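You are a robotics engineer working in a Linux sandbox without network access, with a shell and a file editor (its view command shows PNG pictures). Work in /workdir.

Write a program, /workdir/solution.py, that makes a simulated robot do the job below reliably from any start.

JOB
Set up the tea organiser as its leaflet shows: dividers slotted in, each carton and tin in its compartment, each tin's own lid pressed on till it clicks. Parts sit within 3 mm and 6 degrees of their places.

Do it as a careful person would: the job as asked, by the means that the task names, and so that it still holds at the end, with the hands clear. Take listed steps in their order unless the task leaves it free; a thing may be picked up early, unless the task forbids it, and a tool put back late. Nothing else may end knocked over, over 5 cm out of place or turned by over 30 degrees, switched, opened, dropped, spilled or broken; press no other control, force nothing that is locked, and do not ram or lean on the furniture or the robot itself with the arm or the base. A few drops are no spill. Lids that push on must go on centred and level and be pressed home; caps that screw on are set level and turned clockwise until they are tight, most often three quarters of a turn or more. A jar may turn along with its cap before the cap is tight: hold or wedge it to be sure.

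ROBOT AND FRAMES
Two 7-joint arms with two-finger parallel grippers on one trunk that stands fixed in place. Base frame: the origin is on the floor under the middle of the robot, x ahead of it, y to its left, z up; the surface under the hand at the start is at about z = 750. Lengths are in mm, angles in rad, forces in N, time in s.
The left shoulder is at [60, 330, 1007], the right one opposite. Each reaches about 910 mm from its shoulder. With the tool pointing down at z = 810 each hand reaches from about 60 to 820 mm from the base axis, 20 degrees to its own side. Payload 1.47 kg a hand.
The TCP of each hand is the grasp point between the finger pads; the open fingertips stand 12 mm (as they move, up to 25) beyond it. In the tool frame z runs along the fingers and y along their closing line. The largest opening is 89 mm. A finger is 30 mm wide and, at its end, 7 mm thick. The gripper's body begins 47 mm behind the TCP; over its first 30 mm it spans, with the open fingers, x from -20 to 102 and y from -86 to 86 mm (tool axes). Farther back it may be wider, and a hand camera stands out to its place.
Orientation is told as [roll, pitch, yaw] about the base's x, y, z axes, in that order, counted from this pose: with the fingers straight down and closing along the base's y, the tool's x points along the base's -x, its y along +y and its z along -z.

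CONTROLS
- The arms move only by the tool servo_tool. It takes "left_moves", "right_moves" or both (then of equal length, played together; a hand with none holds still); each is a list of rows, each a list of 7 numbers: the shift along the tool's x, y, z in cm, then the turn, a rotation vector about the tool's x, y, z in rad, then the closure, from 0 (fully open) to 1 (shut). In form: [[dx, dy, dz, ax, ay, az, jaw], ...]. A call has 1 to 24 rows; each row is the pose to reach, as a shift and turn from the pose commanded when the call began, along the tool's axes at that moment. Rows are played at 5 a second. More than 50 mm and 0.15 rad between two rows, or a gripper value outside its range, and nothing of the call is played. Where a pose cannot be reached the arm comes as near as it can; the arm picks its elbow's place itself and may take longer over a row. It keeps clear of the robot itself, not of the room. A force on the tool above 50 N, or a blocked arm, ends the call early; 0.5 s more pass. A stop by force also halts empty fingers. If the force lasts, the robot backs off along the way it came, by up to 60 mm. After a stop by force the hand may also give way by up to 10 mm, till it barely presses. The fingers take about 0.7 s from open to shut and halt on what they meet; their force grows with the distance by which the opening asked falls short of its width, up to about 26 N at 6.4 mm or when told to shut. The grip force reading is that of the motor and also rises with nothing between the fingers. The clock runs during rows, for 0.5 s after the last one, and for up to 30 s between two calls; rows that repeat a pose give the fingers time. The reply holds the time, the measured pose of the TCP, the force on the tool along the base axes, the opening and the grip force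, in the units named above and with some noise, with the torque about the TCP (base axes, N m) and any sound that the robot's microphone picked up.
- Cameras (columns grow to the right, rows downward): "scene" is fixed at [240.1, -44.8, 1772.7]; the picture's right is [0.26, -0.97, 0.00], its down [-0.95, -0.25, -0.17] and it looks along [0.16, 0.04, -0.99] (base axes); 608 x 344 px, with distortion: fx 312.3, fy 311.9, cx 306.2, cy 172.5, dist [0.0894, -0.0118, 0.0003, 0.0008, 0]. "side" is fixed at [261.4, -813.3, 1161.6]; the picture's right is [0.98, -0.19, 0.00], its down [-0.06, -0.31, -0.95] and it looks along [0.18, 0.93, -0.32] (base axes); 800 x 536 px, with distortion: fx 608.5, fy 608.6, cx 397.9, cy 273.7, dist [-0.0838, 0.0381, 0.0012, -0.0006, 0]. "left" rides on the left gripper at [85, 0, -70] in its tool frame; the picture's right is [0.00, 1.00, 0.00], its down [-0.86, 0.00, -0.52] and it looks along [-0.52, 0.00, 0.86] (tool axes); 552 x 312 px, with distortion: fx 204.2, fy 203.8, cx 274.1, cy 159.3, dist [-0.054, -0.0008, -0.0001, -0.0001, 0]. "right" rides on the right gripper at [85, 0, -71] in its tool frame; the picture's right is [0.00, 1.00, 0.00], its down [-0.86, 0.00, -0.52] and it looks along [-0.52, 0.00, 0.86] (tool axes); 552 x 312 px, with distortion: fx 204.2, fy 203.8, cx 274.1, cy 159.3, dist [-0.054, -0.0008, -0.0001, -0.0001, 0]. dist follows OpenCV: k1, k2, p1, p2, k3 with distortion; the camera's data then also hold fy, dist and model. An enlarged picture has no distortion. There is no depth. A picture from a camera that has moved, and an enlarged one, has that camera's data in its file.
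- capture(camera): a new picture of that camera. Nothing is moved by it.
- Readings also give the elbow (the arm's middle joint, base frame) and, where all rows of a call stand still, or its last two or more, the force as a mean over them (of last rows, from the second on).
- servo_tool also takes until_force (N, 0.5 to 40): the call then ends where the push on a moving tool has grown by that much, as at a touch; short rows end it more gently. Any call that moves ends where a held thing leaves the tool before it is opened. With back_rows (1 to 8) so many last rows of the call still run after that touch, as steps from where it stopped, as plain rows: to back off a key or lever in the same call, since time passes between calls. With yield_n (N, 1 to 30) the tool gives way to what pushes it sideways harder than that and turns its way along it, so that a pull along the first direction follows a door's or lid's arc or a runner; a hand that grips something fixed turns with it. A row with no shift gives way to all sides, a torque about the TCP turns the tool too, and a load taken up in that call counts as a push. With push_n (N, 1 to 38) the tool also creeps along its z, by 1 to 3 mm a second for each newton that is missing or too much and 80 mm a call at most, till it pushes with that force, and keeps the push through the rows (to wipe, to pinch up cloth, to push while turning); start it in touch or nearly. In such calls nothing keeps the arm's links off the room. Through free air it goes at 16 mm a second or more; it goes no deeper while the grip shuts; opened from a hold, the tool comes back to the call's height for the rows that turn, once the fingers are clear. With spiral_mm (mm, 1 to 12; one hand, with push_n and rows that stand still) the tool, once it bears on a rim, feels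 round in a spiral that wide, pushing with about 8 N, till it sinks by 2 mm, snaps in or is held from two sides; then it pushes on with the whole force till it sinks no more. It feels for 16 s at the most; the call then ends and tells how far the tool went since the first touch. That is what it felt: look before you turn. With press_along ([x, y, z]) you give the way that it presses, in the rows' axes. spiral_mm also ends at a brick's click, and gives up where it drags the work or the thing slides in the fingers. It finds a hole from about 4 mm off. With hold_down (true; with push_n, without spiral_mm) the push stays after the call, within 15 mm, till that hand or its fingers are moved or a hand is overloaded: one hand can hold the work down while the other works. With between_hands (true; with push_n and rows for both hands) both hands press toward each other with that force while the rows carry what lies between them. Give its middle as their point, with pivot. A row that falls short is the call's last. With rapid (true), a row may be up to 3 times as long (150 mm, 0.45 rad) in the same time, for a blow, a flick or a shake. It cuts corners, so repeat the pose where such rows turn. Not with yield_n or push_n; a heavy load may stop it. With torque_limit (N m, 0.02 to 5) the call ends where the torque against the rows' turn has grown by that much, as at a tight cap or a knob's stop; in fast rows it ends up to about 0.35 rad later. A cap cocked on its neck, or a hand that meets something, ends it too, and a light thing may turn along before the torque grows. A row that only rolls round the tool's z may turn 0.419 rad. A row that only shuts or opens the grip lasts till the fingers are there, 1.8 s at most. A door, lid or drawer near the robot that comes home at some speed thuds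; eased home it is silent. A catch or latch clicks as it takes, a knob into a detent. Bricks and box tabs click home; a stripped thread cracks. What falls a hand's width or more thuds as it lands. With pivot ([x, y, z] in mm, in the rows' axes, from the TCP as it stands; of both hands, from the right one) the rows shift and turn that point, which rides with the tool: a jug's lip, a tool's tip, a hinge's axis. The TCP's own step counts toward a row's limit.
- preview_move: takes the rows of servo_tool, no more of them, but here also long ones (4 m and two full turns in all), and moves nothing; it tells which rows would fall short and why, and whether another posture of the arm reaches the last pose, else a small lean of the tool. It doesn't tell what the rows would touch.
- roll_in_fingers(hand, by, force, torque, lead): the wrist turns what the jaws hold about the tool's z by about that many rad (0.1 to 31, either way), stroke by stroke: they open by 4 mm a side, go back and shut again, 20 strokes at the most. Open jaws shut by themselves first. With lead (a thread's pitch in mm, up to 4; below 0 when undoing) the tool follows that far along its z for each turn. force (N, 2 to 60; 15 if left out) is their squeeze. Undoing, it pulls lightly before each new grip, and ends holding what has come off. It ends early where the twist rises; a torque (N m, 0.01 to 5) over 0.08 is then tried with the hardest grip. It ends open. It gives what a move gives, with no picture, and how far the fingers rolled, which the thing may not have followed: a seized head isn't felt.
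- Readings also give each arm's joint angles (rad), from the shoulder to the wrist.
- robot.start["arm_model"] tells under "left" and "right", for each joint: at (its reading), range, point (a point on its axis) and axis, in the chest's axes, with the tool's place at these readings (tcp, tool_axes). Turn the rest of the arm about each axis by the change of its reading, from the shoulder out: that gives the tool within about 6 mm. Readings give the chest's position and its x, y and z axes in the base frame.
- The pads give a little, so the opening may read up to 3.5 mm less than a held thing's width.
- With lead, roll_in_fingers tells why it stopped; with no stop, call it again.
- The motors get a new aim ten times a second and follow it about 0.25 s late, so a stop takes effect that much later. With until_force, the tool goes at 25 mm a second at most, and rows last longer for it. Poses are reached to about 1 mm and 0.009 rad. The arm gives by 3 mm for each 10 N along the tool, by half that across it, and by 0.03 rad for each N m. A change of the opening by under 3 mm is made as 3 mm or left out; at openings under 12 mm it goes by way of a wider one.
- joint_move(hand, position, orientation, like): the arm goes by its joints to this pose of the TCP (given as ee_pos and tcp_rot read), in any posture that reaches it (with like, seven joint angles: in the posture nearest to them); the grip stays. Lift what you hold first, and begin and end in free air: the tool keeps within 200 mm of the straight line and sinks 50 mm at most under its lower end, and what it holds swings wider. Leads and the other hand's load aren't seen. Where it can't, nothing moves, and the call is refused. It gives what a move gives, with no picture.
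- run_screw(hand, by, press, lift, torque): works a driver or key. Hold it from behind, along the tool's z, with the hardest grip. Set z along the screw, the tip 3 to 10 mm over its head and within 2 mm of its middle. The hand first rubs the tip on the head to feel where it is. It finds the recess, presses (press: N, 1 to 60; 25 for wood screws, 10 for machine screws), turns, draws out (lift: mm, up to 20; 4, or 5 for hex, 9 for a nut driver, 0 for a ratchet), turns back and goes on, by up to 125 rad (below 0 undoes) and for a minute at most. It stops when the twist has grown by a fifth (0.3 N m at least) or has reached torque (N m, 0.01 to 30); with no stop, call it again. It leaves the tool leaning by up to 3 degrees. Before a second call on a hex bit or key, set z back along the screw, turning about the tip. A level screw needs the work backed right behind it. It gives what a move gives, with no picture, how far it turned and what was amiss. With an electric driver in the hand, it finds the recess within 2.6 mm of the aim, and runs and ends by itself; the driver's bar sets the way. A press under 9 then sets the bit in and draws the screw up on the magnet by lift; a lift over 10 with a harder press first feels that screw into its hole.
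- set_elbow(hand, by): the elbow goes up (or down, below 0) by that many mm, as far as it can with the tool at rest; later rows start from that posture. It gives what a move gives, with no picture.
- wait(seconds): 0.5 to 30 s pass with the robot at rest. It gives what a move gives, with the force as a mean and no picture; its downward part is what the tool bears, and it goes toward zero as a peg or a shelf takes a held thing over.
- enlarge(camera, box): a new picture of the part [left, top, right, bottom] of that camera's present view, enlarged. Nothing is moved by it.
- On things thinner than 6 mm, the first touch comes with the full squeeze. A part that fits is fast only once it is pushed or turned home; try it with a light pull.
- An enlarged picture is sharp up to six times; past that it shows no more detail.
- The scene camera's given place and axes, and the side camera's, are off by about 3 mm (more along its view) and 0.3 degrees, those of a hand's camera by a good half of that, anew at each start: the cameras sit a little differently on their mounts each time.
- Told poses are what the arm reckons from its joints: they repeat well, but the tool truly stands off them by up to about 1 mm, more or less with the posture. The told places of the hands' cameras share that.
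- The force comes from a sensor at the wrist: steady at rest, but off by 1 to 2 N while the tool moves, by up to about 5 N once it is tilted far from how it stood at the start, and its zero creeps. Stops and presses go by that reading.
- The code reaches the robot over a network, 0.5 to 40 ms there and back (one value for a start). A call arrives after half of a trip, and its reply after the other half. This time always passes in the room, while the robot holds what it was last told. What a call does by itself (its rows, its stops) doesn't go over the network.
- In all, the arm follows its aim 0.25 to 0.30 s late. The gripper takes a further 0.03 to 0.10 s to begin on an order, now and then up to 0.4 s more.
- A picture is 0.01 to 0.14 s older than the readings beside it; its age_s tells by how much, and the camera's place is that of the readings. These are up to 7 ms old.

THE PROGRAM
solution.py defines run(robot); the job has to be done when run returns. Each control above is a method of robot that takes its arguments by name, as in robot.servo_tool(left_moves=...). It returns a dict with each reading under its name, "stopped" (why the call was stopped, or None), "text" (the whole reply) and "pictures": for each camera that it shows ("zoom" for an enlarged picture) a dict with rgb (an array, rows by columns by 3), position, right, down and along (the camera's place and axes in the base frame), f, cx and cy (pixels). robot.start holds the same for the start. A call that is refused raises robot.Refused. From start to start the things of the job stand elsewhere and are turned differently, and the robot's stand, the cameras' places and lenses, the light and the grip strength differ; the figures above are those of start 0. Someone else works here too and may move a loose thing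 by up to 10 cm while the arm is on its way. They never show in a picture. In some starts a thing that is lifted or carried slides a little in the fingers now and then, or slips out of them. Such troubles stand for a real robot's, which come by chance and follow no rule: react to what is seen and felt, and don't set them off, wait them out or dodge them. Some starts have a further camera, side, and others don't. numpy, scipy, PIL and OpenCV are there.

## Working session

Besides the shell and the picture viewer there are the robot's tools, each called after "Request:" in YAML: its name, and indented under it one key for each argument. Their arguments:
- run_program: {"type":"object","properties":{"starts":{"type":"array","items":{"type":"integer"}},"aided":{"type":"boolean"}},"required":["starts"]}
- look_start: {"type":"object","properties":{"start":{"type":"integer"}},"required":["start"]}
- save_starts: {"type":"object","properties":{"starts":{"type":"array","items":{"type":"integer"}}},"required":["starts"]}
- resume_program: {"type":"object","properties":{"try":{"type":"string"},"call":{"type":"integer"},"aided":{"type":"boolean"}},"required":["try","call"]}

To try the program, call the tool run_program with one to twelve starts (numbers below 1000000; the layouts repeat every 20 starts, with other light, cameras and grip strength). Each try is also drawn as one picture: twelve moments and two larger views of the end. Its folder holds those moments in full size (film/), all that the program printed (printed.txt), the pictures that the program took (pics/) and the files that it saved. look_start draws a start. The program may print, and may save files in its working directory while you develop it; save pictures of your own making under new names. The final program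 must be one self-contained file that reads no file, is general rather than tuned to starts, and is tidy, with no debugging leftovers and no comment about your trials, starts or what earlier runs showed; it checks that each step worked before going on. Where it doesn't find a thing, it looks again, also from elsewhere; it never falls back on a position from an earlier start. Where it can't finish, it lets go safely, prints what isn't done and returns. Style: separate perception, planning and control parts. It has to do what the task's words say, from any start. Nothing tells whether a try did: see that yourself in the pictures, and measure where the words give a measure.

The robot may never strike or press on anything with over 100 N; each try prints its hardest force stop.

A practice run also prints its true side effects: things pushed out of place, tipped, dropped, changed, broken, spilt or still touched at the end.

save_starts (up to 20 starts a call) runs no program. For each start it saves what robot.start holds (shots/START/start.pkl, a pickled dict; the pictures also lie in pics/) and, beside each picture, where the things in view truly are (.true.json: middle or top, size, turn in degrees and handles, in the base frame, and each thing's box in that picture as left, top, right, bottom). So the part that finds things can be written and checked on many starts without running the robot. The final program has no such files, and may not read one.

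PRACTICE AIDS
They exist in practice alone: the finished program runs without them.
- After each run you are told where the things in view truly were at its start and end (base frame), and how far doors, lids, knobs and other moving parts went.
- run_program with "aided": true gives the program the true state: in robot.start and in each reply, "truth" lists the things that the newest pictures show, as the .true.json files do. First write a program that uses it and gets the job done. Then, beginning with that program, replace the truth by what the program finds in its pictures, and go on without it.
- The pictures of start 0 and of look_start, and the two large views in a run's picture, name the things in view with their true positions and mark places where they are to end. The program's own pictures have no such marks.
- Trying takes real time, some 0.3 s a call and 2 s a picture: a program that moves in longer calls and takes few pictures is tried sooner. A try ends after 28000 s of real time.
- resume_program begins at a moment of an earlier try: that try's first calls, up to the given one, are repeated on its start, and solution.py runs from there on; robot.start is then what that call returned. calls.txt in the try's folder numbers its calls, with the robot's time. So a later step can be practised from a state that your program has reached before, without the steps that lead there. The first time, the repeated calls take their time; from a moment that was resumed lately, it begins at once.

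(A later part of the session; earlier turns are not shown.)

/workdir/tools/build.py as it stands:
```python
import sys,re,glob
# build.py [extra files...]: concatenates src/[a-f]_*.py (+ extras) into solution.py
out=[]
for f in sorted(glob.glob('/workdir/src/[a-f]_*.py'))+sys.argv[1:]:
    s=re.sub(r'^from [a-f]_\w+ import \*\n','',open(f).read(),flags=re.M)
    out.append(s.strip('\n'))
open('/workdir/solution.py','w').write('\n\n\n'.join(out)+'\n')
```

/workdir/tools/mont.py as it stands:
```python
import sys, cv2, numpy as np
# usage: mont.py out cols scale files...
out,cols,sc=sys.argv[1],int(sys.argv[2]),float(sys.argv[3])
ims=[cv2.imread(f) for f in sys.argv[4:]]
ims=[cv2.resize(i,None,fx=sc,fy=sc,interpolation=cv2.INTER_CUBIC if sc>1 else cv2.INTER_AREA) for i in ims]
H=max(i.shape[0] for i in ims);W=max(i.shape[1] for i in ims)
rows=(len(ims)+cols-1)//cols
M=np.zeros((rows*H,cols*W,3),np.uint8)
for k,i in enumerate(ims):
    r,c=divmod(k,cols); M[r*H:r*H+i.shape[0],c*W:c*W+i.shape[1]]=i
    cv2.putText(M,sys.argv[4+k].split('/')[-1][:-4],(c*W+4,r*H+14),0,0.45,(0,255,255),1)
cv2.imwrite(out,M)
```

```bash
cd /workdir && sed -n 1,72p src/e_control.py; sed -n 105,135p src/e_control.py; grep -h -i -o "heard.\{0,110\}" runs/0[456]*/trace.txt | sed 's/[0-9.]\+/N/g' | sort | uniq -c | sort -rn | head -20
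```

```text
from d_planning import *
# ======================================================================================
# Control
# ======================================================================================

ROWS_PER_SECOND, MAX_ROWS = 5, 24
ROW_UNITS = np.array([0.1, 0.1, 0.1, 1, 1, 1])            # rows tell shifts in cm
EMPTY_PACE, LOADED_PACE = (210.0, 0.7), (75.0, 0.45)      # mm/s and rad/s


class Setback(Exception):
    """A move did not work as planned."""


class Hand:
    """One arm with its gripper and camera."""

    def __init__(self, robot, name):
        self.robot, self.name = robot, name
        self.arm = Arm(1 if name == 'left' else -1)
        self.clicked = False                       # whether a click was heard while it moved
        self.read(robot.start)
        self.zero = self.wrench
        self.aim = self.pose                       # the commanded pose, which the rows count from
        self.opening = FULL_OPENING
        self.part, self.load = None, None          # the part that it took, and its pose in the tool frame
        self.least_width = 0.0                     # any less between the fingers, and the part is gone
        self.parked = False
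        self.correction = np.zeros(6)
        self.table_tone = None
        self.start_view = View(robot.start['pictures'][name])
        self.mount = self.pose.inverse() @ self.start_view.told

    # ---- Sensing ------------------------------------------------------------------------

    def read(self, reply):
        def value(key):
            return np.array(reply[f'{self.name}_{key}'], float)

        axes = Rotation.from_euler('xyz', value('tcp_rot')).as_matrix() @ POINTING_DOWN
        self.pose, self.width = Pose(value('ee_pos'), axes), float(value('grip_width'))
        self.wrench = np.r_[value('contact_force'), value('moment')]
        self.clicked |= 'snap' in reply.get('text', '')

    def feel(self):
        """The force and the torque on the tool at rest, as a mean, counted from the last tare."""
        readings = []
        for _ in range(3):
            self.read(self.robot.wait(seconds=0.5))
            readings.append(self.wrench)
        self.check_load()
        return np.mean(readings, axis=0) - self.zero

    def tare(self):
        self.zero = self.zero + self.feel()

    @property
    def holding(self):
        return self.part is not None and self.width > self.least_width

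    def check_load(self):
        if self.part and not self.holding:
            raise Setback('it slipped out of the fingers')

    def near(self, pose, tolerance=2.0):
        return np.abs(pose.twist_to(self.pose) * [1, 1, 1, 100, 100, 100]).max() < tolerance

    def bulk(self):
        """Points all through the hand and over what it holds, in the tool frame."""
        points = hand_points(self.width)
        return np.vstack([points, self.load @ self.part.shape.points]) if self.part else points

            except self.robot.Refused as refusal:
                raise Setback(f'the {self.name} arm refused a move') from refusal
            self.read(reply)
            short = reply['stopped'] or 'out of reach' in reply['text']
            self.aim = self.pose if short else batch[-1]
            if 'left the tool' in (reply['stopped'] or ''):
                self.least_width = np.inf
            self.check_load()
            if short:
                return bool(reply['stopped'])
        return False

    def move(self, *poses):
        if self.follow([*poses, poses[-1]]):
            raise Setback(f'the {self.name} arm met something')

    def rise(self, height):
        if self.aim.p[2] < height - 1:
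            self.move(self.aim.at_height(height))

    def swing_to(self, pose):
        """Goes to the pose by the joints.  Returns whether there was a way."""
        angles = Rotation.from_matrix(pose.R @ POINTING_DOWN).as_euler('xyz')
        try:
            self.read(self.robot.joint_move(hand=self.name, position=pose.p.tolist(),
                                            orientation=angles.tolist(), like=self.arm.posture(pose)))
        except self.robot.Refused:
            return False
        self.aim, self.parked = pose if self.near(pose) else self.pose, False
        self.check_load()
        return True
     78 heard_click -> True
     78 heard: snap
      2 heard: thud
```

```bash
cd /workdir && python3 tools/build.py tools/x_debug.py && cd runs/065_start131/pics && ls *_zoom.png | tail -52 | head -52 | tr '\n' ' ' && python3 /workdir/tools/mont.py /tmp/v/m.png 7 0.38 $(ls *_zoom.png | tail -56)
```

```text
425_zoom.png 430_zoom.png 431_zoom.png 434_zoom.png 435_zoom.png 442_zoom.png 443_zoom.png 446_zoom.png 448_zoom.png 450_zoom.png 452_zoom.png 455_zoom.png 459_zoom.png 462_zoom.png 464_zoom.png 466_zoom.png 469_zoom.png 474_zoom.png 475_zoom.png 476_zoom.png 478_zoom.png 491_zoom.png 492_zoom.png 494_zoom.png 497_zoom.png 504_zoom.png 505_zoom.png 506_zoom.png 508_zoom.png 510_zoom.png 522_zoom.png 523_zoom.png 526_zoom.png 530_zoom.png 535_zoom.png 536_zoom.png 537_zoom.png 539_zoom.png 541_zoom.png 553_zoom.png 554_zoom.png 557_zoom.png 559_zoom.png 562_zoom.png 564_zoom.png 565_zoom.png 568_zoom.png 578_zoom.png 579_zoom.png 582_zoom.png 584_zoom.png 586_zoom.png 
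```

View /tmp/v/m.png

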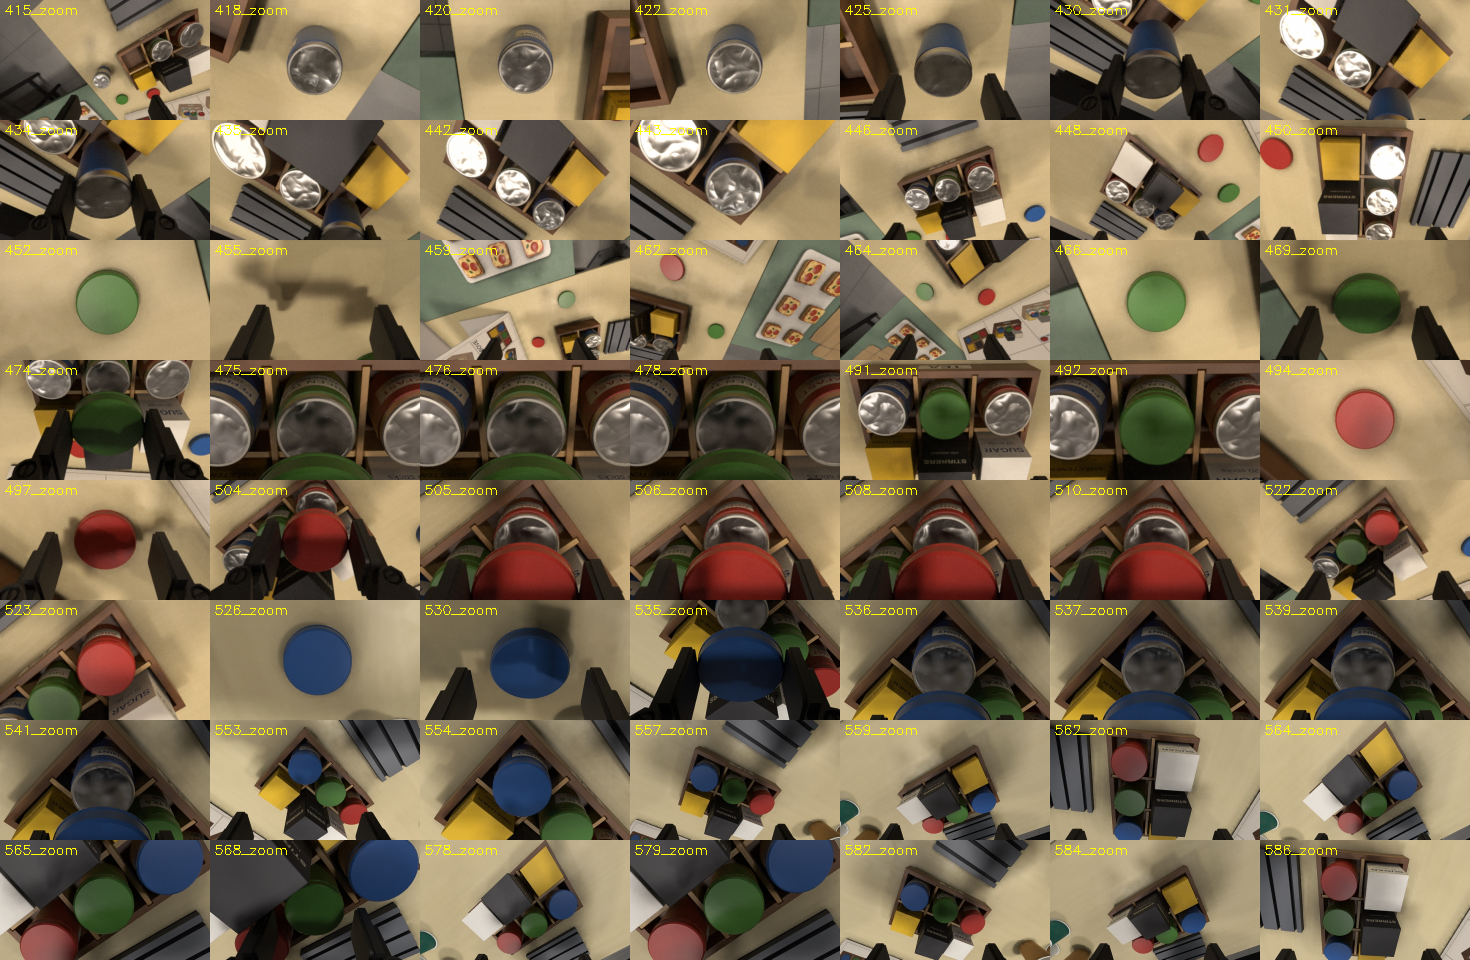

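Request:
run_program:
  starts: [131]
  aided: true

```text
start 131: the program ran to its end; ended at 813 s after 488 calls; force stops 0; side effects: none; picture: runs/066_start131/film.png
truly, at the start (base frame, mm): tea organiser middle [565.0, 52.0, 771.0], turned -89.0 degrees; long divider middle [438.0, 60.0, 772.0], turned -92.0 degrees; short divider middle [368.0, 63.0, 772.0], turned -92.0 degrees; short divider middle [403.0, 61.0, 772.0], turned -92.0 degrees; red tea tin middle [461.0, -110.0, 783.0], turned -94.0 degrees; green tea tin middle [371.0, -134.0, 783.0], turned -111.0 degrees; blue tea tin middle [558.0, -128.0, 783.0], turned -139.0 degrees; sugar carton middle [471.0, 214.0, 794.0], turned -31.0 degrees; stirrer carton middle [578.0, 225.0, 806.0], turned -144.0 degrees; sweetener carton middle [374.0, 254.0, 784.0], turned 9.0 degrees; red tin lid middle [718.0, -1.0, 755.0], turned -59.0 degrees; green tin lid middle [682.0, -128.0, 755.0], turned -74.0 degrees; blue tin lid middle [709.0, 242.0, 755.0], turned 28.0 degrees; large paper cup middle [393.0, 390.0, 796.0], turned -43.0 degrees; divider stand middle [403.0, 61.0, 757.0], turned -92.0 degrees; medium paper cup middle [553.0, 365.0, 789.0], turned -70.0 degrees
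truly, at the end (base frame, mm): tea organiser middle [565.0, 51.0, 771.0], turned -89.0 degrees; long divider middle [565.0, 51.0, 774.0], turned -89.0 degrees; short divider middle [566.0, 19.0, 774.0], turned 1.0 degrees; short divider middle [564.0, 84.0, 774.0], turned 1.0 degrees; red tea tin middle [531.0, 115.0, 789.0], turned -89.0 degrees; green tea tin middle [532.0, 49.0, 789.0], turned -89.0 degrees; blue tea tin middle [533.0, -14.0, 789.0], turned -89.0 degrees; sugar carton middle [596.0, 117.0, 800.0], turned 1.0 degrees; stirrer carton middle [597.0, 51.0, 812.0], turned -179.0 degrees; sweetener carton middle [598.0, -14.0, 790.0], turned 1.0 degrees; red tin lid middle [531.0, 115.0, 819.0], turned 46.0 degrees; green tin lid middle [532.0, 49.0, 819.0], turned -39.0 degrees; blue tin lid middle [533.0, -14.0, 819.0], turned 0.0 degrees; large paper cup middle [393.0, 390.0, 796.0], turned -43.0 degrees; small paper cup middle [388.0, 510.0, 780.0], turned -43.0 degrees; medium paper cup middle [513.0, 460.0, 789.0], turned -43.0 degrees
truly, parts that move: pizza box right front ear turns from 90 (shut) to 0 (open) degrees: -0 at the start, -0 to -0 on the way, -0 at the end
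GRADE n 12 worst 1.5 mm 0 deg
150 t232 right short divider it slipped out of the fingers
170 t0 right short divider it was not found
386 t0 green lid it is not where it was seen
calls 487 setbacks 3 real 505
```

```bash
cd /workdir && ls runs | tail -5 && ls runs/065_start131 && sed -n 495,540p runs/065_start131/calls.txt | cut -c1-220
```

```text
065_start131
065_start132
065_start133
065_start134
066_start131
calls.txt
film
film.png
pics
printed.txt
solution.py
495 821.2 s servo_tool
496 822.3 s servo_tool
497 823.2 s servo_tool
498 824.5 s servo_tool
499 825.5 s servo_tool
500 827.2 s servo_tool
501 830.1 s servo_tool
502 831.6 s servo_tool
503 833.1 s servo_tool
504 833.1 s enlarge
505 833.3 s enlarge
506 834.4 s servo_tool
507 835.8 s joint_move
508 835.8 s enlarge
509 838.6 s joint_move
510 838.6 s enlarge
511 841.9 s joint_move
512 841.9 s enlarge
513 848.9 s joint_move
514 848.9 s enlarge
515 849.0 s enlarge
516 850.5 s servo_tool
517 854.6 s servo_tool
518 854.6 s enlarge
519 855.8 s servo_tool
520 857.4 s servo_tool
521 859.0 s servo_tool
522 860.1 s servo_tool
523 860.9 s servo_tool
524 863.5 s servo_tool
525 864.7 s servo_tool
526 866.0 s servo_tool
527 867.1 s servo_tool
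528 867.1 s enlarge
529 867.2 s enlarge
530 868.2 s servo_tool
531 871.3 s joint_move
532 871.3 s enlarge
533 874.1 s joint_move
534 874.1 s enlarge
535 877.4 s joint_move
536 877.4 s enlarge
537 880.8 s joint_move
```

```bash
cd /workdir && wc -l src/* tools/* && cat tools/build.py && cat tools/x_debug.py
```

```text
   166 src/a_geometry.py
   256 src/b_models.py
   847 src/c_perception.py
   369 src/d_planning.py
   257 src/e_control.py
   520 src/f_job.py
     7 tools/build.py
     8 tools/data.py
     9 tools/divs.py
     5 tools/ed.py
    74 tools/explib.py
    13 tools/grade.py
     7 tools/joints.py
    27 tools/logs.py
    12 tools/mont.py
     7 tools/probe_truth.py
     3 tools/rs.sh
    41 tools/t_any.py
    50 tools/t_cases.py
    38 tools/t_drag.py
    33 tools/t_drag2.py
    11 tools/t_dragview.py
    28 tools/t_find.py
    44 tools/t_find2.py
    16 tools/t_find3.py
    28 tools/t_held.py
    22 tools/t_held_collect.py
    29 tools/t_label_collect.py
    29 tools/t_plan.py
    47 tools/t_plan2.py
    21 tools/t_plan3.py
    27 tools/t_search.py
    39 tools/t_survey.py
    18 tools/t_survey2.py
    37 tools/t_tones.py
     3 tools/tr.sh
    15 tools/x_adjust.py
     7 tools/x_adjust2.py
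    49 tools/x_collect.py
   115 tools/x_debug.py
    18 tools/x_drop.py
    13 tools/x_hem.py
    11 tools/x_label.py
    15 tools/x_liddrop.py
    24 tools/x_motion.py
    16 tools/x_press.py
    15 tools/x_press2.py
    32 tools/x_probe.py
    15 tools/x_restore.py
     6 tools/x_short.py
  3499 total
import sys,re,glob
# build.py [extra files...]: concatenates src/[a-f]_*.py (+ extras) into solution.py
out=[]
for f in sorted(glob.glob('/workdir/src/[a-f]_*.py'))+sys.argv[1:]:
    s=re.sub(r'^from [a-f]_\w+ import \*\n','',open(f).read(),flags=re.M)
    out.append(s.strip('\n'))
open('/workdir/solution.py','w').write('\n\n\n'.join(out)+'\n')
import pickle, traceback, sys, time as _time
np.set_printoptions(precision=2,suppress=True,linewidth=200)
LOG=[];TRACE=[];CTX={'n':0}
def tr(*a): TRACE.append('%d t%.0f '%(CTX['n'],CTX.get('clock',0))+' '.join(str(x) for x in a))
def ps(p): return None if p is None else '(%.1f %.1f %.1f|%.1f t%.1f)'%(*p.p,np.degrees(p.yaw),np.degrees(np.arccos(np.clip(p.R[2,2],-1,1))))
def fmt(x):
    if isinstance(x,Pose): return ps(x)
    if isinstance(x,Part): return x.name+str(ps(x.pose))
    if isinstance(x,Fit): return 'fit%s s%.2f n%d'%(ps(x.pose),x.support,x.count)
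    if isinstance(x,Plan): return 'plan %s w%.0f gap %.1f grip%s dir%s'%('RL'[x.arm.side>0],x.width,x.gap,ps(x.grip),x.grip.R[:,2])
    if isinstance(x,Hand): return x.name
    if isinstance(x,(float,np.floating)): return '%.2f'%x
    if isinstance(x,tuple): return ' '.join(fmt(y) for y in x)
    if isinstance(x,(bool,np.bool_,str,int,type(None),np.ndarray)): return str(x)
    return ''
def spy(owner,name):
    f=owner[name] if isinstance(owner,dict) else getattr(owner,name)
    def g(*a,**k):
        try: r=f(*a,**k)
        except Setback as e: tr(name,*[fmt(x) for x in a if isinstance(x,(Part,Hand))],'SETBACK',e);raise
        tr(name,*[fmt(x) for x in a if isinstance(x,(Part,Hand))],'->',fmt(r));return r
    if isinstance(owner,dict): owner[name]=g
    else: setattr(owner,name,staticmethod(g) if isinstance(vars(owner)[name],staticmethod) else g)
class Proxy:
    def __init__(s,r): s.r=r;s.start=r.start;s.Refused=r.Refused
    def __getattr__(s,n):
        def g(**k):
            fake=n=='servo_tool' and CTX.get('drop') and CTX['drop'](k)
            try: r=getattr(s.r,n)(**k)
            except s.Refused as e: tr('SETBACK refused',n,k.get('position'),str(e)[:200]);raise
            if fake: r['stopped']='(harness) the held thing left the tool'
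            CTX['n']+=1;CTX['clock']=r.get('clock',0);CTX['truth']=r.get('truth',CTX.get('truth'))
            if n=='wait': tr('   wait',*[r[h+k] for h in('left','right') for k in('_contact_force','_moment')])
            if n in('servo_tool','joint_move'):
                h=k.get('hand') or ('left' if 'left_moves' in k else 'right');t=r['text'];i=t.lower().find('heard')
                tr('  ',n[0],h[0],len(k.get(h+'_moves',[])),{a:b for a,b in k.items() if a[-5:]!='moves' and n[0]=='s'} or '',r[h+'_ee_pos'],r[h+'_tcp_rot'],'w',r[h+'_grip_width'],'F',r[h+'_contact_force'],r[h+'_moment'],'q',np.round(r[h+'_joint angles'],1)[[0,1,2,6]],'OUT' if 'out of reach' in t else '',(r['stopped'] or '')[:110],t[i:i+90].split('\n')[0] if i>=0 else '')
                CTX.setdefault('texts',{})[CTX['n']]=t
            return r
        return g
_View=View.__init__
def _vi(s,*a,**k):
    _View(s,*a,**k);s.call=CTX['n'];s.hand=None;s.tag='';LOG.append(s)
    if len(LOG)>12: LOG[-12]._cache={}
    if len(LOG)>45: LOG[-45].rgb=LOG[-45].rgb.astype(np.uint8);LOG[-45]._cache={}
View.__init__=_vi
_look=Hand.look
def _lk(s,*a,**k):
    v=_look(s,*a,**k);v.hand=s.name;v.tool=s.pose;v.tag=sys._getframe(1).f_code.co_name;v.truth=CTX.get('truth');v.load=s.load and (s.load.p,s.load.R);return v
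Hand.look=_lk
def dump():
    out=[]
    for v in LOG:
        d=dict(v.__dict__);d.update(rgb=v.rgb.astype(np.uint8),told=(v.told.p,v.told.R),camera=(v.camera.p,v.camera.R),_cache={},blockers=[(b.normals,b.offsets) for b in v.blockers])
        if 'tool' in d:d['tool']=(v.tool.p,v.tool.R)
        out.append(d)
    pickle.dump((out,CTX.get('truth0')),open('log.pkl','wb'));pickle.dump(CTX.get('texts'),open('texts.pkl','wb'));pickle.dump(CTX.get('cases'),open('cases.pkl','wb'))
    open('trace.txt','w').write('\n'.join(TRACE)+'\n')
for n in ('sight','find','find_front'): spy(Scene,n)
spy(Hand,'lift_free')
for n in [k for k in vars(Job) if k[0]!='_' and k not in('hand_for','hand_of','other','hand_near','loaded_hand','overview','seat_pose','sighted_seat_pose','next_move','measure_load','finish','work')]: spy(Job,n)
for n in ('locate_held','calibrate','read_label','plan_move','plan_rescue','plan_set_down','plan_handover'): spy(globals(),n)
_steer=Hand.steer
def _st(hand,misfit,*a):
    def m():
        e=misfit();tr('   misfit',e*[1,1,1,1e3,1e3,1e3]);return e
    return _steer(hand,m,*a)
Hand.steer=_st
_nm=Job.next_move
def nm(s,part):
    try: return _nm(s,part)
    except Setback as e: tr('MOVE FAILED',part.name,e);raise
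Job.next_move=nm
_rf=Scene.refind
def rf(s,part,views,area,**k):
    pk=lambda p:p and (p.p,p.R)
    case=dict(calls=[v.call for v in views],part=part.name,area=area,poses={q.name:pk(q.pose) for q in s.parts},holders={q.name:q.holder and q.holder.name for q in s.parts},table=(s.table.normals,s.table.offsets),clutter=s.clutter,truth=CTX.get('truth'))
    t0=_time.process_time();r=_rf(s,part,views,area,**k);c=part.pose@part.shape.middle;t=truth_of(part,c)
    tr('REFIND',fmt(part),r,'in',part.holder and part.holder.name,'%.0fs'%(_time.process_time()-t0),*(['err',(c-t['centre']).round(1),'true',t['centre'],t.get('yaw'),t.get('tilt')] if t else []))
    case['found']=pk(part.pose) if r else None;CTX.setdefault('cases',[]).append(case);return r
Scene.refind=rf
def truth_of(part,near):
    words=part.name.split();ts=[t for t in CTX.get('truth') or [] if (part.kind=='divider' and ' '.join(words[-2:]) in t['name']) or (part.kind!='divider' and words[0] in t['name'] and t['name'].endswith(words[-1]))]
    return min(ts,key=lambda t:np.linalg.norm(t['centre']-near)) if ts else None
_ml=Job.measure_load
def ml(hand):
    part=hand.part;before=hand.load;r=_ml(hand);c=hand.pose@hand.load@part.shape.middle;t=truth_of(part,c)
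    tr('   LOAD',part.name,'change',(before.twist_to(hand.load)*[1,1,1,57,57,57]).round(1),*(['err',(c-t['centre']).round(1),'tilt',t['tilt'],round(np.degrees((hand.pose@hand.load).tilt),1)] if t else []));return r
Job.measure_load=staticmethod(ml)
def grade(T):
    o=[t for t in T if t['name']=='tea organiser'][0];O=Pose.level(*o['centre'][:2],0,np.radians(o['yaw'])).inverse();out=[];worst=[0,0]
    want={'long divider':(0,0,774,0,180),'short divider':(32.5,0,774,90,180),'sugar carton':(-65,32.5,800,0,90),'stirrer carton':(0,32.5,812,0,90),'sweetener carton':(65,32.5,790,0,90)}
    for c,x in(('red',-65),('green',0),('blue',65)): want[c+' tea tin']=(x,-32.5,789,0,360);want[c+' tin lid']=(x,-32.5,819,0,1e-6)
    for t in T:
        if t['name'] in want:
            *p,yaw,per=want[t['name']];q=O@t['centre']
            if t['name'][:5]=='short': q[0]=abs(q[0])
            d=np.linalg.norm(q-p);a=max(abs(wrap(t['yaw']-o['yaw']-yaw,per)),t['tilt']);worst=np.maximum(worst,(d,a));out.append(t['name'])
            if d>2.2 or a>3.5 or abs(q-p)[2]>1.1: print('OFF',t['name'],(q-p).round(1),a)
    print('GRADE n',len(out),'worst %.1f mm %.0f deg'%tuple(worst))
_ck=Job.check
def ck(s,hand,part):
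    _ck(s,hand,part);T=CTX.get('truth') or [];o=[t for t in T if t['name']=='tea organiser'];t=truth_of(part,part.pose.p)
    if o and t:
        O=Pose.level(*o[0]['centre'][:2],0,np.radians(o[0]['yaw'])).inverse();m=(s.scene.organiser.pose.inverse()@part.pose).p[:2]
        pl=(s.scene.organiser.pose.inverse()@part.home.pose@part.place).p[:2]
        tr('CHECK',part.name,part.kind,'seen',(m-pl).round(1),'true',((O@t['centre'])[:2]-pl).round(1),'doubt',part.doubted)
Job.check=ck
_run=run
def run(robot):
    CTX['truth0']=robot.start.get('truth');t=_time.time()
    try:
        _run(Proxy(robot))
        if CTX['truth0']: grade(robot.capture(camera='scene')['truth'])
    except Exception: print(traceback.format_exc()[-400:])
    finally: dump();print(*[x[:130].replace('MOVE FAILED ','') for x in TRACE if 'FAILED' in x][:5],sep='\n');print('calls',CTX['n'],'setbacks',sum('FAILED' in x for x in TRACE),'real %.0f'%(_time.time()-t))
```

```bash
cd /workdir && cat src/f_job.py
```

```text
from e_control import *
# ======================================================================================
# The job
# ======================================================================================

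MOVES_PER_PART = 24
STAND_LEEWAY = 46.0           # how far the stand may be shifted in all
HOVER = {'divider': RIM - FLOOR + 3.0, 'lid': TRANSIT - TABLE - FLOOR - LID_SEAT}


def hover(part):
    """How high over its seat a part is lined up."""
    return UP * HOVER.get(part.kind, RIM - FLOOR + 10.0)


def around(part, margin):
    return part.pose @ part.shape.corners(margin)


class Job:
    def __init__(self, robot):
        self.robot, self.scene = robot, Scene()
        self.hands = [Hand(robot, 'right'), Hand(robot, 'left')]
        self.arms = [hand.arm for hand in self.hands]
        self.plan = None          # by which the part in hand was taken
        self.failed = []          # the tool poses of grips that did not work
        self.moves, self.searches = Counter(), Counter()      # how many each part has taken
        self.stand_moved = 0.0    # how far the hands have shifted the stand

    def hand_of(self, arm):
        return self.hands[self.arms.index(arm)]

    def other(self, hand):
        return self.hands[1 - self.hands.index(hand)]

    def loaded_hand(self):
        return next((hand for hand in self.hands if hand.part), None)

    def hand_for(self, arm):
        """The hand of that arm, once the other one is out of its way."""
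        hand = self.hand_of(arm)
        self.other(hand).park()
        return hand

    def hand_near(self, point):
        """The hand that holds a part, else the one that is best placed to look at the point."""
        def effort(hand):
            return np.linalg.norm(point - hand.arm.shoulder) + 150 * hand.parked - 1000 * bool(hand.part)

        return self.hand_for(min(self.hands, key=effort).arm)

    # ---- The first look at the table ----------------------------------------------------

    def overview(self):
        """Views of the whole table, by camera: from the scene's, and from two places for each hand."""
        for hand in self.hands:
            hand.park()
        whole = View(self.robot.start['pictures']['scene'])
        box = frame_around(whole, whole.project(grid((210, 760), (-360, 330), [TABLE + 30]).reshape(-1, 3)))
        views = {None: [View(self.robot.enlarge(camera='scene', box=box)['pictures']['zoom'])]}
        for hand in self.hands:
            side, views[hand] = hand.arm.side, []
            self.hand_for(hand.arm)
            for x, y, yaw in ((470, 270, -np.pi / 2), (275, 110, 0.0)):
                hand.travel(tool_pose(x, y * side, 1060, yaw * side))
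                views[hand].append(hand.look())
        for hand, taken in views.items():
            for view in taken:
                view.table_tone = view.measure_table_tone()
            if hand:
                hand.table_tone = taken[-1].table_tone
        return views

    def calibrate(self, hand):
        """Looks at the organiser from its four sides, which corrects the camera's mounting."""
        organiser = self.scene.organiser
        self.hand_for(hand.arm)
        yaws = organiser.pose.yaw + np.arange(4) * np.pi / 2
        poses = [hand.arm.nearest_pose(tool_pose(*organiser.pose.p[:2], TABLE + 175, yaw) @ (40, 0, 0), yaw)
                 for yaw in yaws]
        views = []
        for pose in sorted(poses, key=hand.arm.spin, reverse=hand.arm.spin(hand.aim) > 0):
            hand.travel(pose)
            hand.move(pose)
            views.append(hand.look(around(organiser, 4)))
        correction, fit = calibrate(organiser.shape, organiser.pose, views, ())
        if fit.support < 0.8:
            raise Setback('the organiser is not where it was seen')
        hand.correction, organiser.pose = correction, fit.pose.levelled(TABLE)
        return views

    def hunt(self, part, views):
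        """Searches the views for a part, and adds views from all over the table till it shows."""
        lookouts = [(arm, np.array([x, y * arm.side, TABLE]))
                    for x, y in ((640, 150), (380, 260)) for arm in self.arms]
        while not self.scene.find(part, views):
            if not lookouts:
                raise Setback(f'the {part.name} was not found')
            arm, point = lookouts.pop(0)
            views += self.look_around(self.hand_for(arm), point)

    def confirm(self, part, views):
        """Searches on till a look from close by bears out where the part was found."""
        for _ in range(3):
            close_views = self.look_around(self.hand_near(part.pose.p), part.pose.p)
            if self.scene.sight(part, close_views):
                return
            views += close_views
            self.hunt(part, views)
        raise Setback(f'the {part.name} was not found')

    def survey(self):
        """Finds all parts and whatever else stands on the table."""
        scene = self.scene
        for part in scene.parts:
            part.pose = None
        taken = self.overview()
        views = sum(taken.values(), [])
        scene.find_table(views)
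        self.hunt(scene.organiser, views)
        close_views = []
        for hand in self.hands[::-1]:
            close_views += self.calibrate(hand)
            for view in taken[hand]:
                view.camera = view.told.nudged(hand.correction)
        align(taken[None][0], scene.organiser)
        standing = scene.of_kind('stand', 'lid', 'tin', 'carton')
        for part in sorted(standing, key=lambda part: part.colour == 'white'):
            self.hunt(part, views)
            if part.colour == 'white':            # so is much else, such as cups and leaflets
                self.confirm(part, views)
        scene.find_dividers(views)
        if not scene.find_front(views + close_views):
            raise Setback('the name plate was not found')
        scene.map_clutter(views)

    # ---- Keeping track of the parts -----------------------------------------------------

    @staticmethod
    def look_around(hand, point, half_width=150, turned=0.0):
        """Views of the table around the point, from three sides."""
        frame = point * (1, 1, 0) + grid(*[(-half_width, half_width)] * 2, [TABLE + 30]).reshape(-1, 3)
        if not hand.part:
            hand.rise(HIGH)
            hand.set_opening(FULL_OPENING)
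        views = []
        for spin in np.array([2.1, 0.0, -2.1]) * np.sign(hand.arm.spin(hand.aim) or 1):
            hand.travel(hand.arm.lookout(point, spin + turned))
            views.append(hand.look(frame))
        return views

    def look_for(self, part):
        """Finds a part that has been moved or has fallen near its last place, each time from other sides.
        If it is not there, views of the whole table tell where to look next."""
        scene, point = self.scene, part.pose @ part.shape.middle
        turned = (0.0, 0.6, -0.6)[self.searches[part] % 3]
        self.searches[part] += 1
        views, area = self.look_around(self.hand_near(point), point, 150, turned), point[:2] + [[-130], [130]]
        if not scene.refind(part, views, area):
            scene.refind(part, views + sum(self.overview().values(), []), WORK_AREA, least_support=0.0)
            raise Setback('it was not found')
        part.doubted = False
        scene.recheck(scene.known(part, scene.organiser), views, area)

    def watch(self, hand, part):
        """Takes a close look at a part, which has to be about where it is expected."""
        expected, view = around(part, 0), hand.look(around(part, 10))
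        if not self.scene.sight(part, [view]) or np.linalg.norm(around(part, 0) - expected, axis=1).max() > 6:
            part.doubted = True
            raise Setback('it is not where it was seen')
        return view

    def check(self, hand, part):
        """Sees how a part sits in the organiser.  With both seen from one spot, the arm's error drops out."""
        organiser = self.scene.organiser
        self.scene.sight(organiser, [hand.look(around(organiser, 5))])
        part.doubted = not self.scene.sight(part, [hand.look(around(part, 8))])

    def read_tin(self, hand, tin):
        """Looks at the tin's wall from one side after another till an end of its label shows."""
        sightings = []
        while not tin.label_read:
            view = self.watch(hand, tin)
            sightings.append((view, tin.pose.p))
            yaw, certain = read_label(sightings, self.scene.solids(tin))
            tin.pose, tin.label_read = Pose.level(*tin.pose.p, yaw), certain or len(sightings) > 5
            if not tin.label_read:
                rays = [(view.camera.p - foot)[:2] for view, foot in sightings]
                sides = [hand.arm.nearest_pose(tin.pose.p, yaw + np.pi / 2 + end)
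                         for end in (-LABEL_SPAN, LABEL_SPAN)]
                hand.travel(min(sides, key=lambda pose: max(pose.R[:2, 0] @ ray for ray in rays)))

    def inspect(self, parts):
        """Looks at the organiser from all round, and at those of the parts that others do not hide."""
        organiser = self.scene.organiser
        views = self.look_around(self.hand_near(organiser.pose.p), organiser.pose.p, 110)
        if not self.scene.sight(organiser, views):
            self.look_for(organiser)
        filled = any(part.kind == 'carton' for part in parts)
        for part in parts:
            if part.pose and not (part.kind == 'divider' and filled):
                part.doubted = not self.scene.sight(part, views)

    # ---- Taking an upright part to its place --------------------------------------------

    def reach_for(self, part, plan, start):
        """Brings the plan's hand high over the start of its way to the part."""
        hand = self.hand_for(plan.arm)
        hand.travel(start)
        if not hand.near(start.at_height(hand.pose.p[2]), 10.0):
            self.failed.append(part.pose @ plan.grip)
            raise Setback(f'the {hand.name} hand does not get there')
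        return hand

    def take(self, hand, part, plan):
        if part.kind == 'divider':
            hand.tare()
        try:
            hand.grasp(part, part.pose, plan)
        except Setback:
            part.doubted = True
            self.failed.append(part.pose @ plan.grip)
            raise
        self.plan, part.pose, part.holder = plan, None, None
        for each in self.hands:
            each.clicked = False
        if part.kind == 'divider' and not hand.lift_free():
            self.let_go(hand)
            raise Setback('it is stuck')

    def heard_click(self):
        """Whether something has clicked since a part was last taken."""
        return any(hand.clicked for hand in self.hands)

    def let_go(self, hand):
        """Opens the hand and lifts it clear.  Where its part has come to rest has yet to be seen."""
        part = hand.part
        part.pose, part.doubted = hand.release(self.plan.width), True
        hand.rise(hand.safe_height(hand.aim))

    @staticmethod
    def measure_load(hand):
        """Finds the held part in the fingers."""
        shape, held = hand.part.shape, hand.pose @ hand.load
        if shape.kind == 'divider':
            ends = grid((-100, -15), (-8, 8), (5, 9)), grid((60, 100), (-12, 12), (5, 9))
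            frames = [hand.pose @ end.reshape(-1, 3) for end in ends]
        else:
            frames = [held @ shape.corners(8)]
        if shape.kind == 'carton':
            shape = squeezed(shape, hand.load.R[1], hand.width)
        fit = locate_held(shape, held, hand.pose, [hand.look(frame, at_load=True) for frame in frames])
        if fit.support > 0.5:
            hand.load = hand.pose.inverse() @ fit.pose

    def seat_pose(self, hand):
        """The pose of the tool with its part in the seat."""
        return hand.part.home.pose @ self.plan.seat @ hand.load.inverse()

    def sighted_seat_pose(self, hand):
        """The same, after a new look at the part's home."""
        home = hand.part.home
        if not self.scene.sight(home, [hand.look(around(home, 5))]):
            self.look_for(home)
            raise Setback(f'the {home.name} is not where it was seen')
        return self.seat_pose(hand)

    def bring_over(self, hand):
        """Carries the held part to just over its home, and sees how it lies in the fingers by then."""
        above = hover(hand.part)
        hand.carry(self.seat_pose(hand).shifted(above), self.scene)
        self.measure_load(hand)
        goal = self.sighted_seat_pose(hand).shifted(above)
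        if hand.pose.p[2] > goal.p[2] + 8:
            hand.steer(lambda: hand.pose.twist_to(goal.at_height(hand.pose.p[2])), 1.0)
            if hand.lower(goal.p[2]):
                raise Setback('it met something on the way down')
            self.measure_load(hand)

    def put(self, hand, nearly_there=False):
        """Lines the held part up by eye and lowers it into its seat.  Returns how high it stays.
        A lid stops just short, or it might click before it is home."""
        part = hand.part
        if nearly_there:
            hand.steer(lambda: hand.pose.twist_to(self.seat_pose(hand).shifted(10 * UP)), 0.5, 26.0)
        else:
            self.bring_over(hand)
            hand.steer(lambda: hand.pose.twist_to(self.sighted_seat_pose(hand).shifted(hover(part))),
                       {'divider': 0.25, 'lid': 0.45}.get(part.kind, 0.7), part.shape.size[0] / 2)
        seated = self.seat_pose(hand).p[2]
        if part.kind == 'divider':
            hand.sink(seated)
        elif not hand.lower(seated + 10, 10 if part.kind == 'lid' else None):
            hand.lower(seated + (1.5 if part.kind == 'lid' else -8), 6, 3.0)
        height = hand.pose.p[2] - seated
        if (height > 8 and hand.lift_free()) if part.kind == 'divider' else height > 4:
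            raise Setback('it does not go in')
        return height

    @staticmethod
    def point_at(hand, part, room):
        """Brings the shut fingers down to the middle of the part's top, from at least so high over it.
        Returns the tool's height at which they touch the part if it is in its seat."""
        top = part.pose.p[2] + part.shape.size[2] + fingertip(0)
        hand.rise(top + room)
        hand.set_opening(0)
        hand.move(tool_pose(*part.pose.p[:2], hand.aim.p[2], hand.aim.yaw))
        hand.lower(top + 1.5, 10, 3.0)
        return top

    def press_lid(self, hand, lid):
        """Presses on the lid, harder each time, till it has clicked."""
        self.point_at(hand, lid, 12)
        for force in (26, 33, 40):
            hand.push(force)
            if self.heard_click():
                self.scene.close(lid)
                return

    def press_divider(self, hand, divider, height):
        """Presses down a divider that was let go so high over its seat, and feels whether it is home."""
        top = self.point_at(hand, divider, height + 12)
        hand.push(15)
        if hand.pose.p[2] > top + 2:
            divider.holder = None
            raise Setback('it sticks in its grooves')

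    def move_to_seat(self, hand, part, plan):
        """Picks the part up and leaves it in its seat.  If it is nearly there, it is not lifted out."""
        inside = part.holder is self.scene.organiser
        hand.set_opening(plan.opening)
        hand.lower((part.pose @ plan.grip).p[2] + GRIP_DEPTH[part.kind] + 10)
        self.watch(hand, part)
        self.take(hand, part, plan)
        try:
            height = self.put(hand, inside and hand.near(self.seat_pose(hand), 20))
        except Setback:
            if not hand.holding or (part.kind == 'lid' and not part.home.done):
                raise
            height = self.put(hand)
        hand.release(plan.width)
        part.pose, part.holder, part.doubted = part.home.pose @ plan.seat, part.home, True
        if part.kind == 'divider' and height > 2:
            self.press_divider(hand, part, height)

    def bring_home(self, part, plan):
        hand = self.reach_for(part, plan, part.pose @ plan.grip)
        if part.label_unknown:
            return self.read_tin(hand, part)
        if part.holder is self.scene.organiser:
            self.check(hand, part)
        else:
            self.watch(hand, part)
        if part.doubted or (part.done and part.at_home(1.6, 0.06)):
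            return
        if not (part.kind == 'lid' and part.holder is part.home and self.heard_click()):
            self.move_to_seat(hand, part, plan)
        if part.kind == 'lid':
            self.press_lid(hand, part)
        hand.rise(HIGH)
        hand.set_opening(FULL_OPENING)
        self.check(hand, part if part.pose else part.home)

    # ---- Standing up a part that has fallen ---------------------------------------------

    def slide(self, part, shift):
        """Draws a part along by the shift, and sees how far it came.  Returns whether there was a way."""
        if shift is None or not (plan := plan_drag(self.scene, part, shift, self.arms)):
            return False
        arm, start = plan
        hand = self.hand_for(arm)
        hand.travel(start)
        hand.drag(start.p[2], shift)
        self.scene.move(part, part.pose.shifted(shift))
        self.look_for(part)
        return True

    def open_up(self, part):
        """Makes room for the fingers round a part: slides it out, or else the stand a little way off."""
        stand, before = self.scene.stand, self.scene.stand.pose.p
        if self.slide(part, way_out(self.scene, part, self.arms)):
            return
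        try:
            if not self.slide(stand, way_aside(self.scene, part, STAND_LEEWAY - self.stand_moved)):
                raise Setback('the fingers cannot get at it')
        finally:
            self.stand_moved += np.linalg.norm(stand.pose.p - before)

    def rescue(self, part):
        """Takes a part however it lies, or first makes that possible."""
        plan = plan_rescue(self.scene, part, self.arms, self.failed)
        part.doubted = True
        if plan is None:
            return self.open_up(part)
        start = (part.pose @ plan.grip).backed(45)
        hand = self.reach_for(part, plan, start)
        hand.set_opening(plan.opening)
        if hand.lower(start.p[2]):
            self.failed.append(part.pose @ plan.grip)
            raise Setback('the hand met something on the way down')
        self.take(hand, part, plan)

    def hand_over(self, giver, taker):
        """Passes the held part to the other hand, which grips it from the part's top."""
        plan, offers = plan_handover(giver.part.shape, self.plan, taker.arm)
        giver.rise(giver.safe_height(giver.aim))
        taker.set_opening(plan.opening)
        for offer in offers:
            waiting = {giver: (offer @ self.plan.grip).backed(90), taker: (offer @ plan.grip).backed(90)}
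            if all(hand.swing_to(pose) for hand, pose in waiting.items()):
                break
        else:
            raise Setback('the hands cannot meet')
        try:
            giver.move(offer @ self.plan.grip)
            taker.move((offer @ plan.grip).backed(40))
            taker.grasp(giver.part, giver.pose @ giver.load, plan)
            giver.release(self.plan.width, APPROACH_GAP)
            self.plan = plan
        finally:
            empty = taker if giver.part else giver
            empty.move(waiting[empty])

    def set_down(self, hand):
        """Puts the held part on a free spot of the table, upright if the grip allows."""
        goal = plan_set_down(self.scene, hand.part, self.plan, hand.pose)
        if goal is None:
            raise Setback('there is no room to set it down')
        hand.carry(goal, self.scene)
        if not hand.lower(goal.p[2] + 12):
            hand.lower(goal.p[2] - 6, 8, 5.0)
        self.let_go(hand)

    def put_aside(self, hand):
        """Sets the held part down, by way of the other hand if only that can stand it up.
        A carton would not bear the squeeze of two hands: it is laid down for a better grip."""
        if hand.part.kind != 'carton' and not stands_up(self.plan.grip, self.plan.width):
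            with suppress(Setback):
                self.hand_over(hand, self.other(hand))
            hand = self.hand_for(self.plan.arm)
            hand.travel(hand.arm.pose_at(MEETING, 0.0))
        self.set_down(hand)

    # ---- The order of work --------------------------------------------------------------

    def make_room(self, part):
        """Takes the tallest carton out again, if the part next to it is too far off to stay as it is."""
        part.hemmed_in = True
        if not part.done:
            tallest = max(self.scene.of_kind('carton'), key=lambda carton: carton.shape.size[2])
            self.rescue(tallest if tallest.holder is part.holder else part)

    def next_move(self, part):
        """Does what the part needs next."""
        hand = self.loaded_hand()
        if hand and not hand.holding:
            self.let_go(hand)
        elif hand:
            self.put_aside(hand)
        elif part.doubted:
            self.look_for(part)
        elif part.upright and (plan := plan_move(self.scene, part, self.arms, self.failed)):
            self.bring_home(part, plan)
        elif part.holder is self.scene.organiser:
            self.make_room(part)
        else:
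            self.rescue(part)

    def finish(self, parts):
        """Works on the parts in their order till all are done.  Before all else it clears up doubts,
        and closes a tin that has its lid lying on it.  Returns whether it had to take hold of any."""
        def urgency(part):
            return part.doubted, part.kind == 'lid' and part.holder is part.home

        trouble, last_plan = 'it does not stay in its place', self.plan
        while not all(part.done for part in parts):
            part = max((part for part in parts if not part.done), key=urgency)
            self.moves[part] += 1
            if self.moves[part] > MOVES_PER_PART:
                raise Setback(f'{part.name}: {trouble}')
            try:
                self.next_move(part)
            except Setback as setback:
                trouble = setback
        return self.plan is not last_plan

    def work(self):
        try:
            self.survey()
        except Setback:
            self.survey()
        parts = []
        for step in self.scene.steps:
            parts += step
            while self.finish(parts):
                self.inspect(parts)

    def stand_back(self):
        """Puts down whatever is still held, and takes the hands out of the way."""
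        for hand in sorted(self.hands, key=lambda hand: hand.part is None):
            with suppress(Setback):
                if hand.holding:
                    self.set_down(hand)
            with suppress(Setback):
                if hand.holding:
                    hand.lower(TABLE)
            with suppress(Setback):
                if hand.part:
                    self.let_go(hand)
                hand.park()


def run(robot):
    job = Job(robot)
    try:
        job.work()
    except Setback as setback:
        left = [part.name for step in job.scene.steps for part in step if not part.done]
        print(f'Stopped ({setback}). Not done: {", ".join(left) or "the last check"}.')
    job.stand_back()
```

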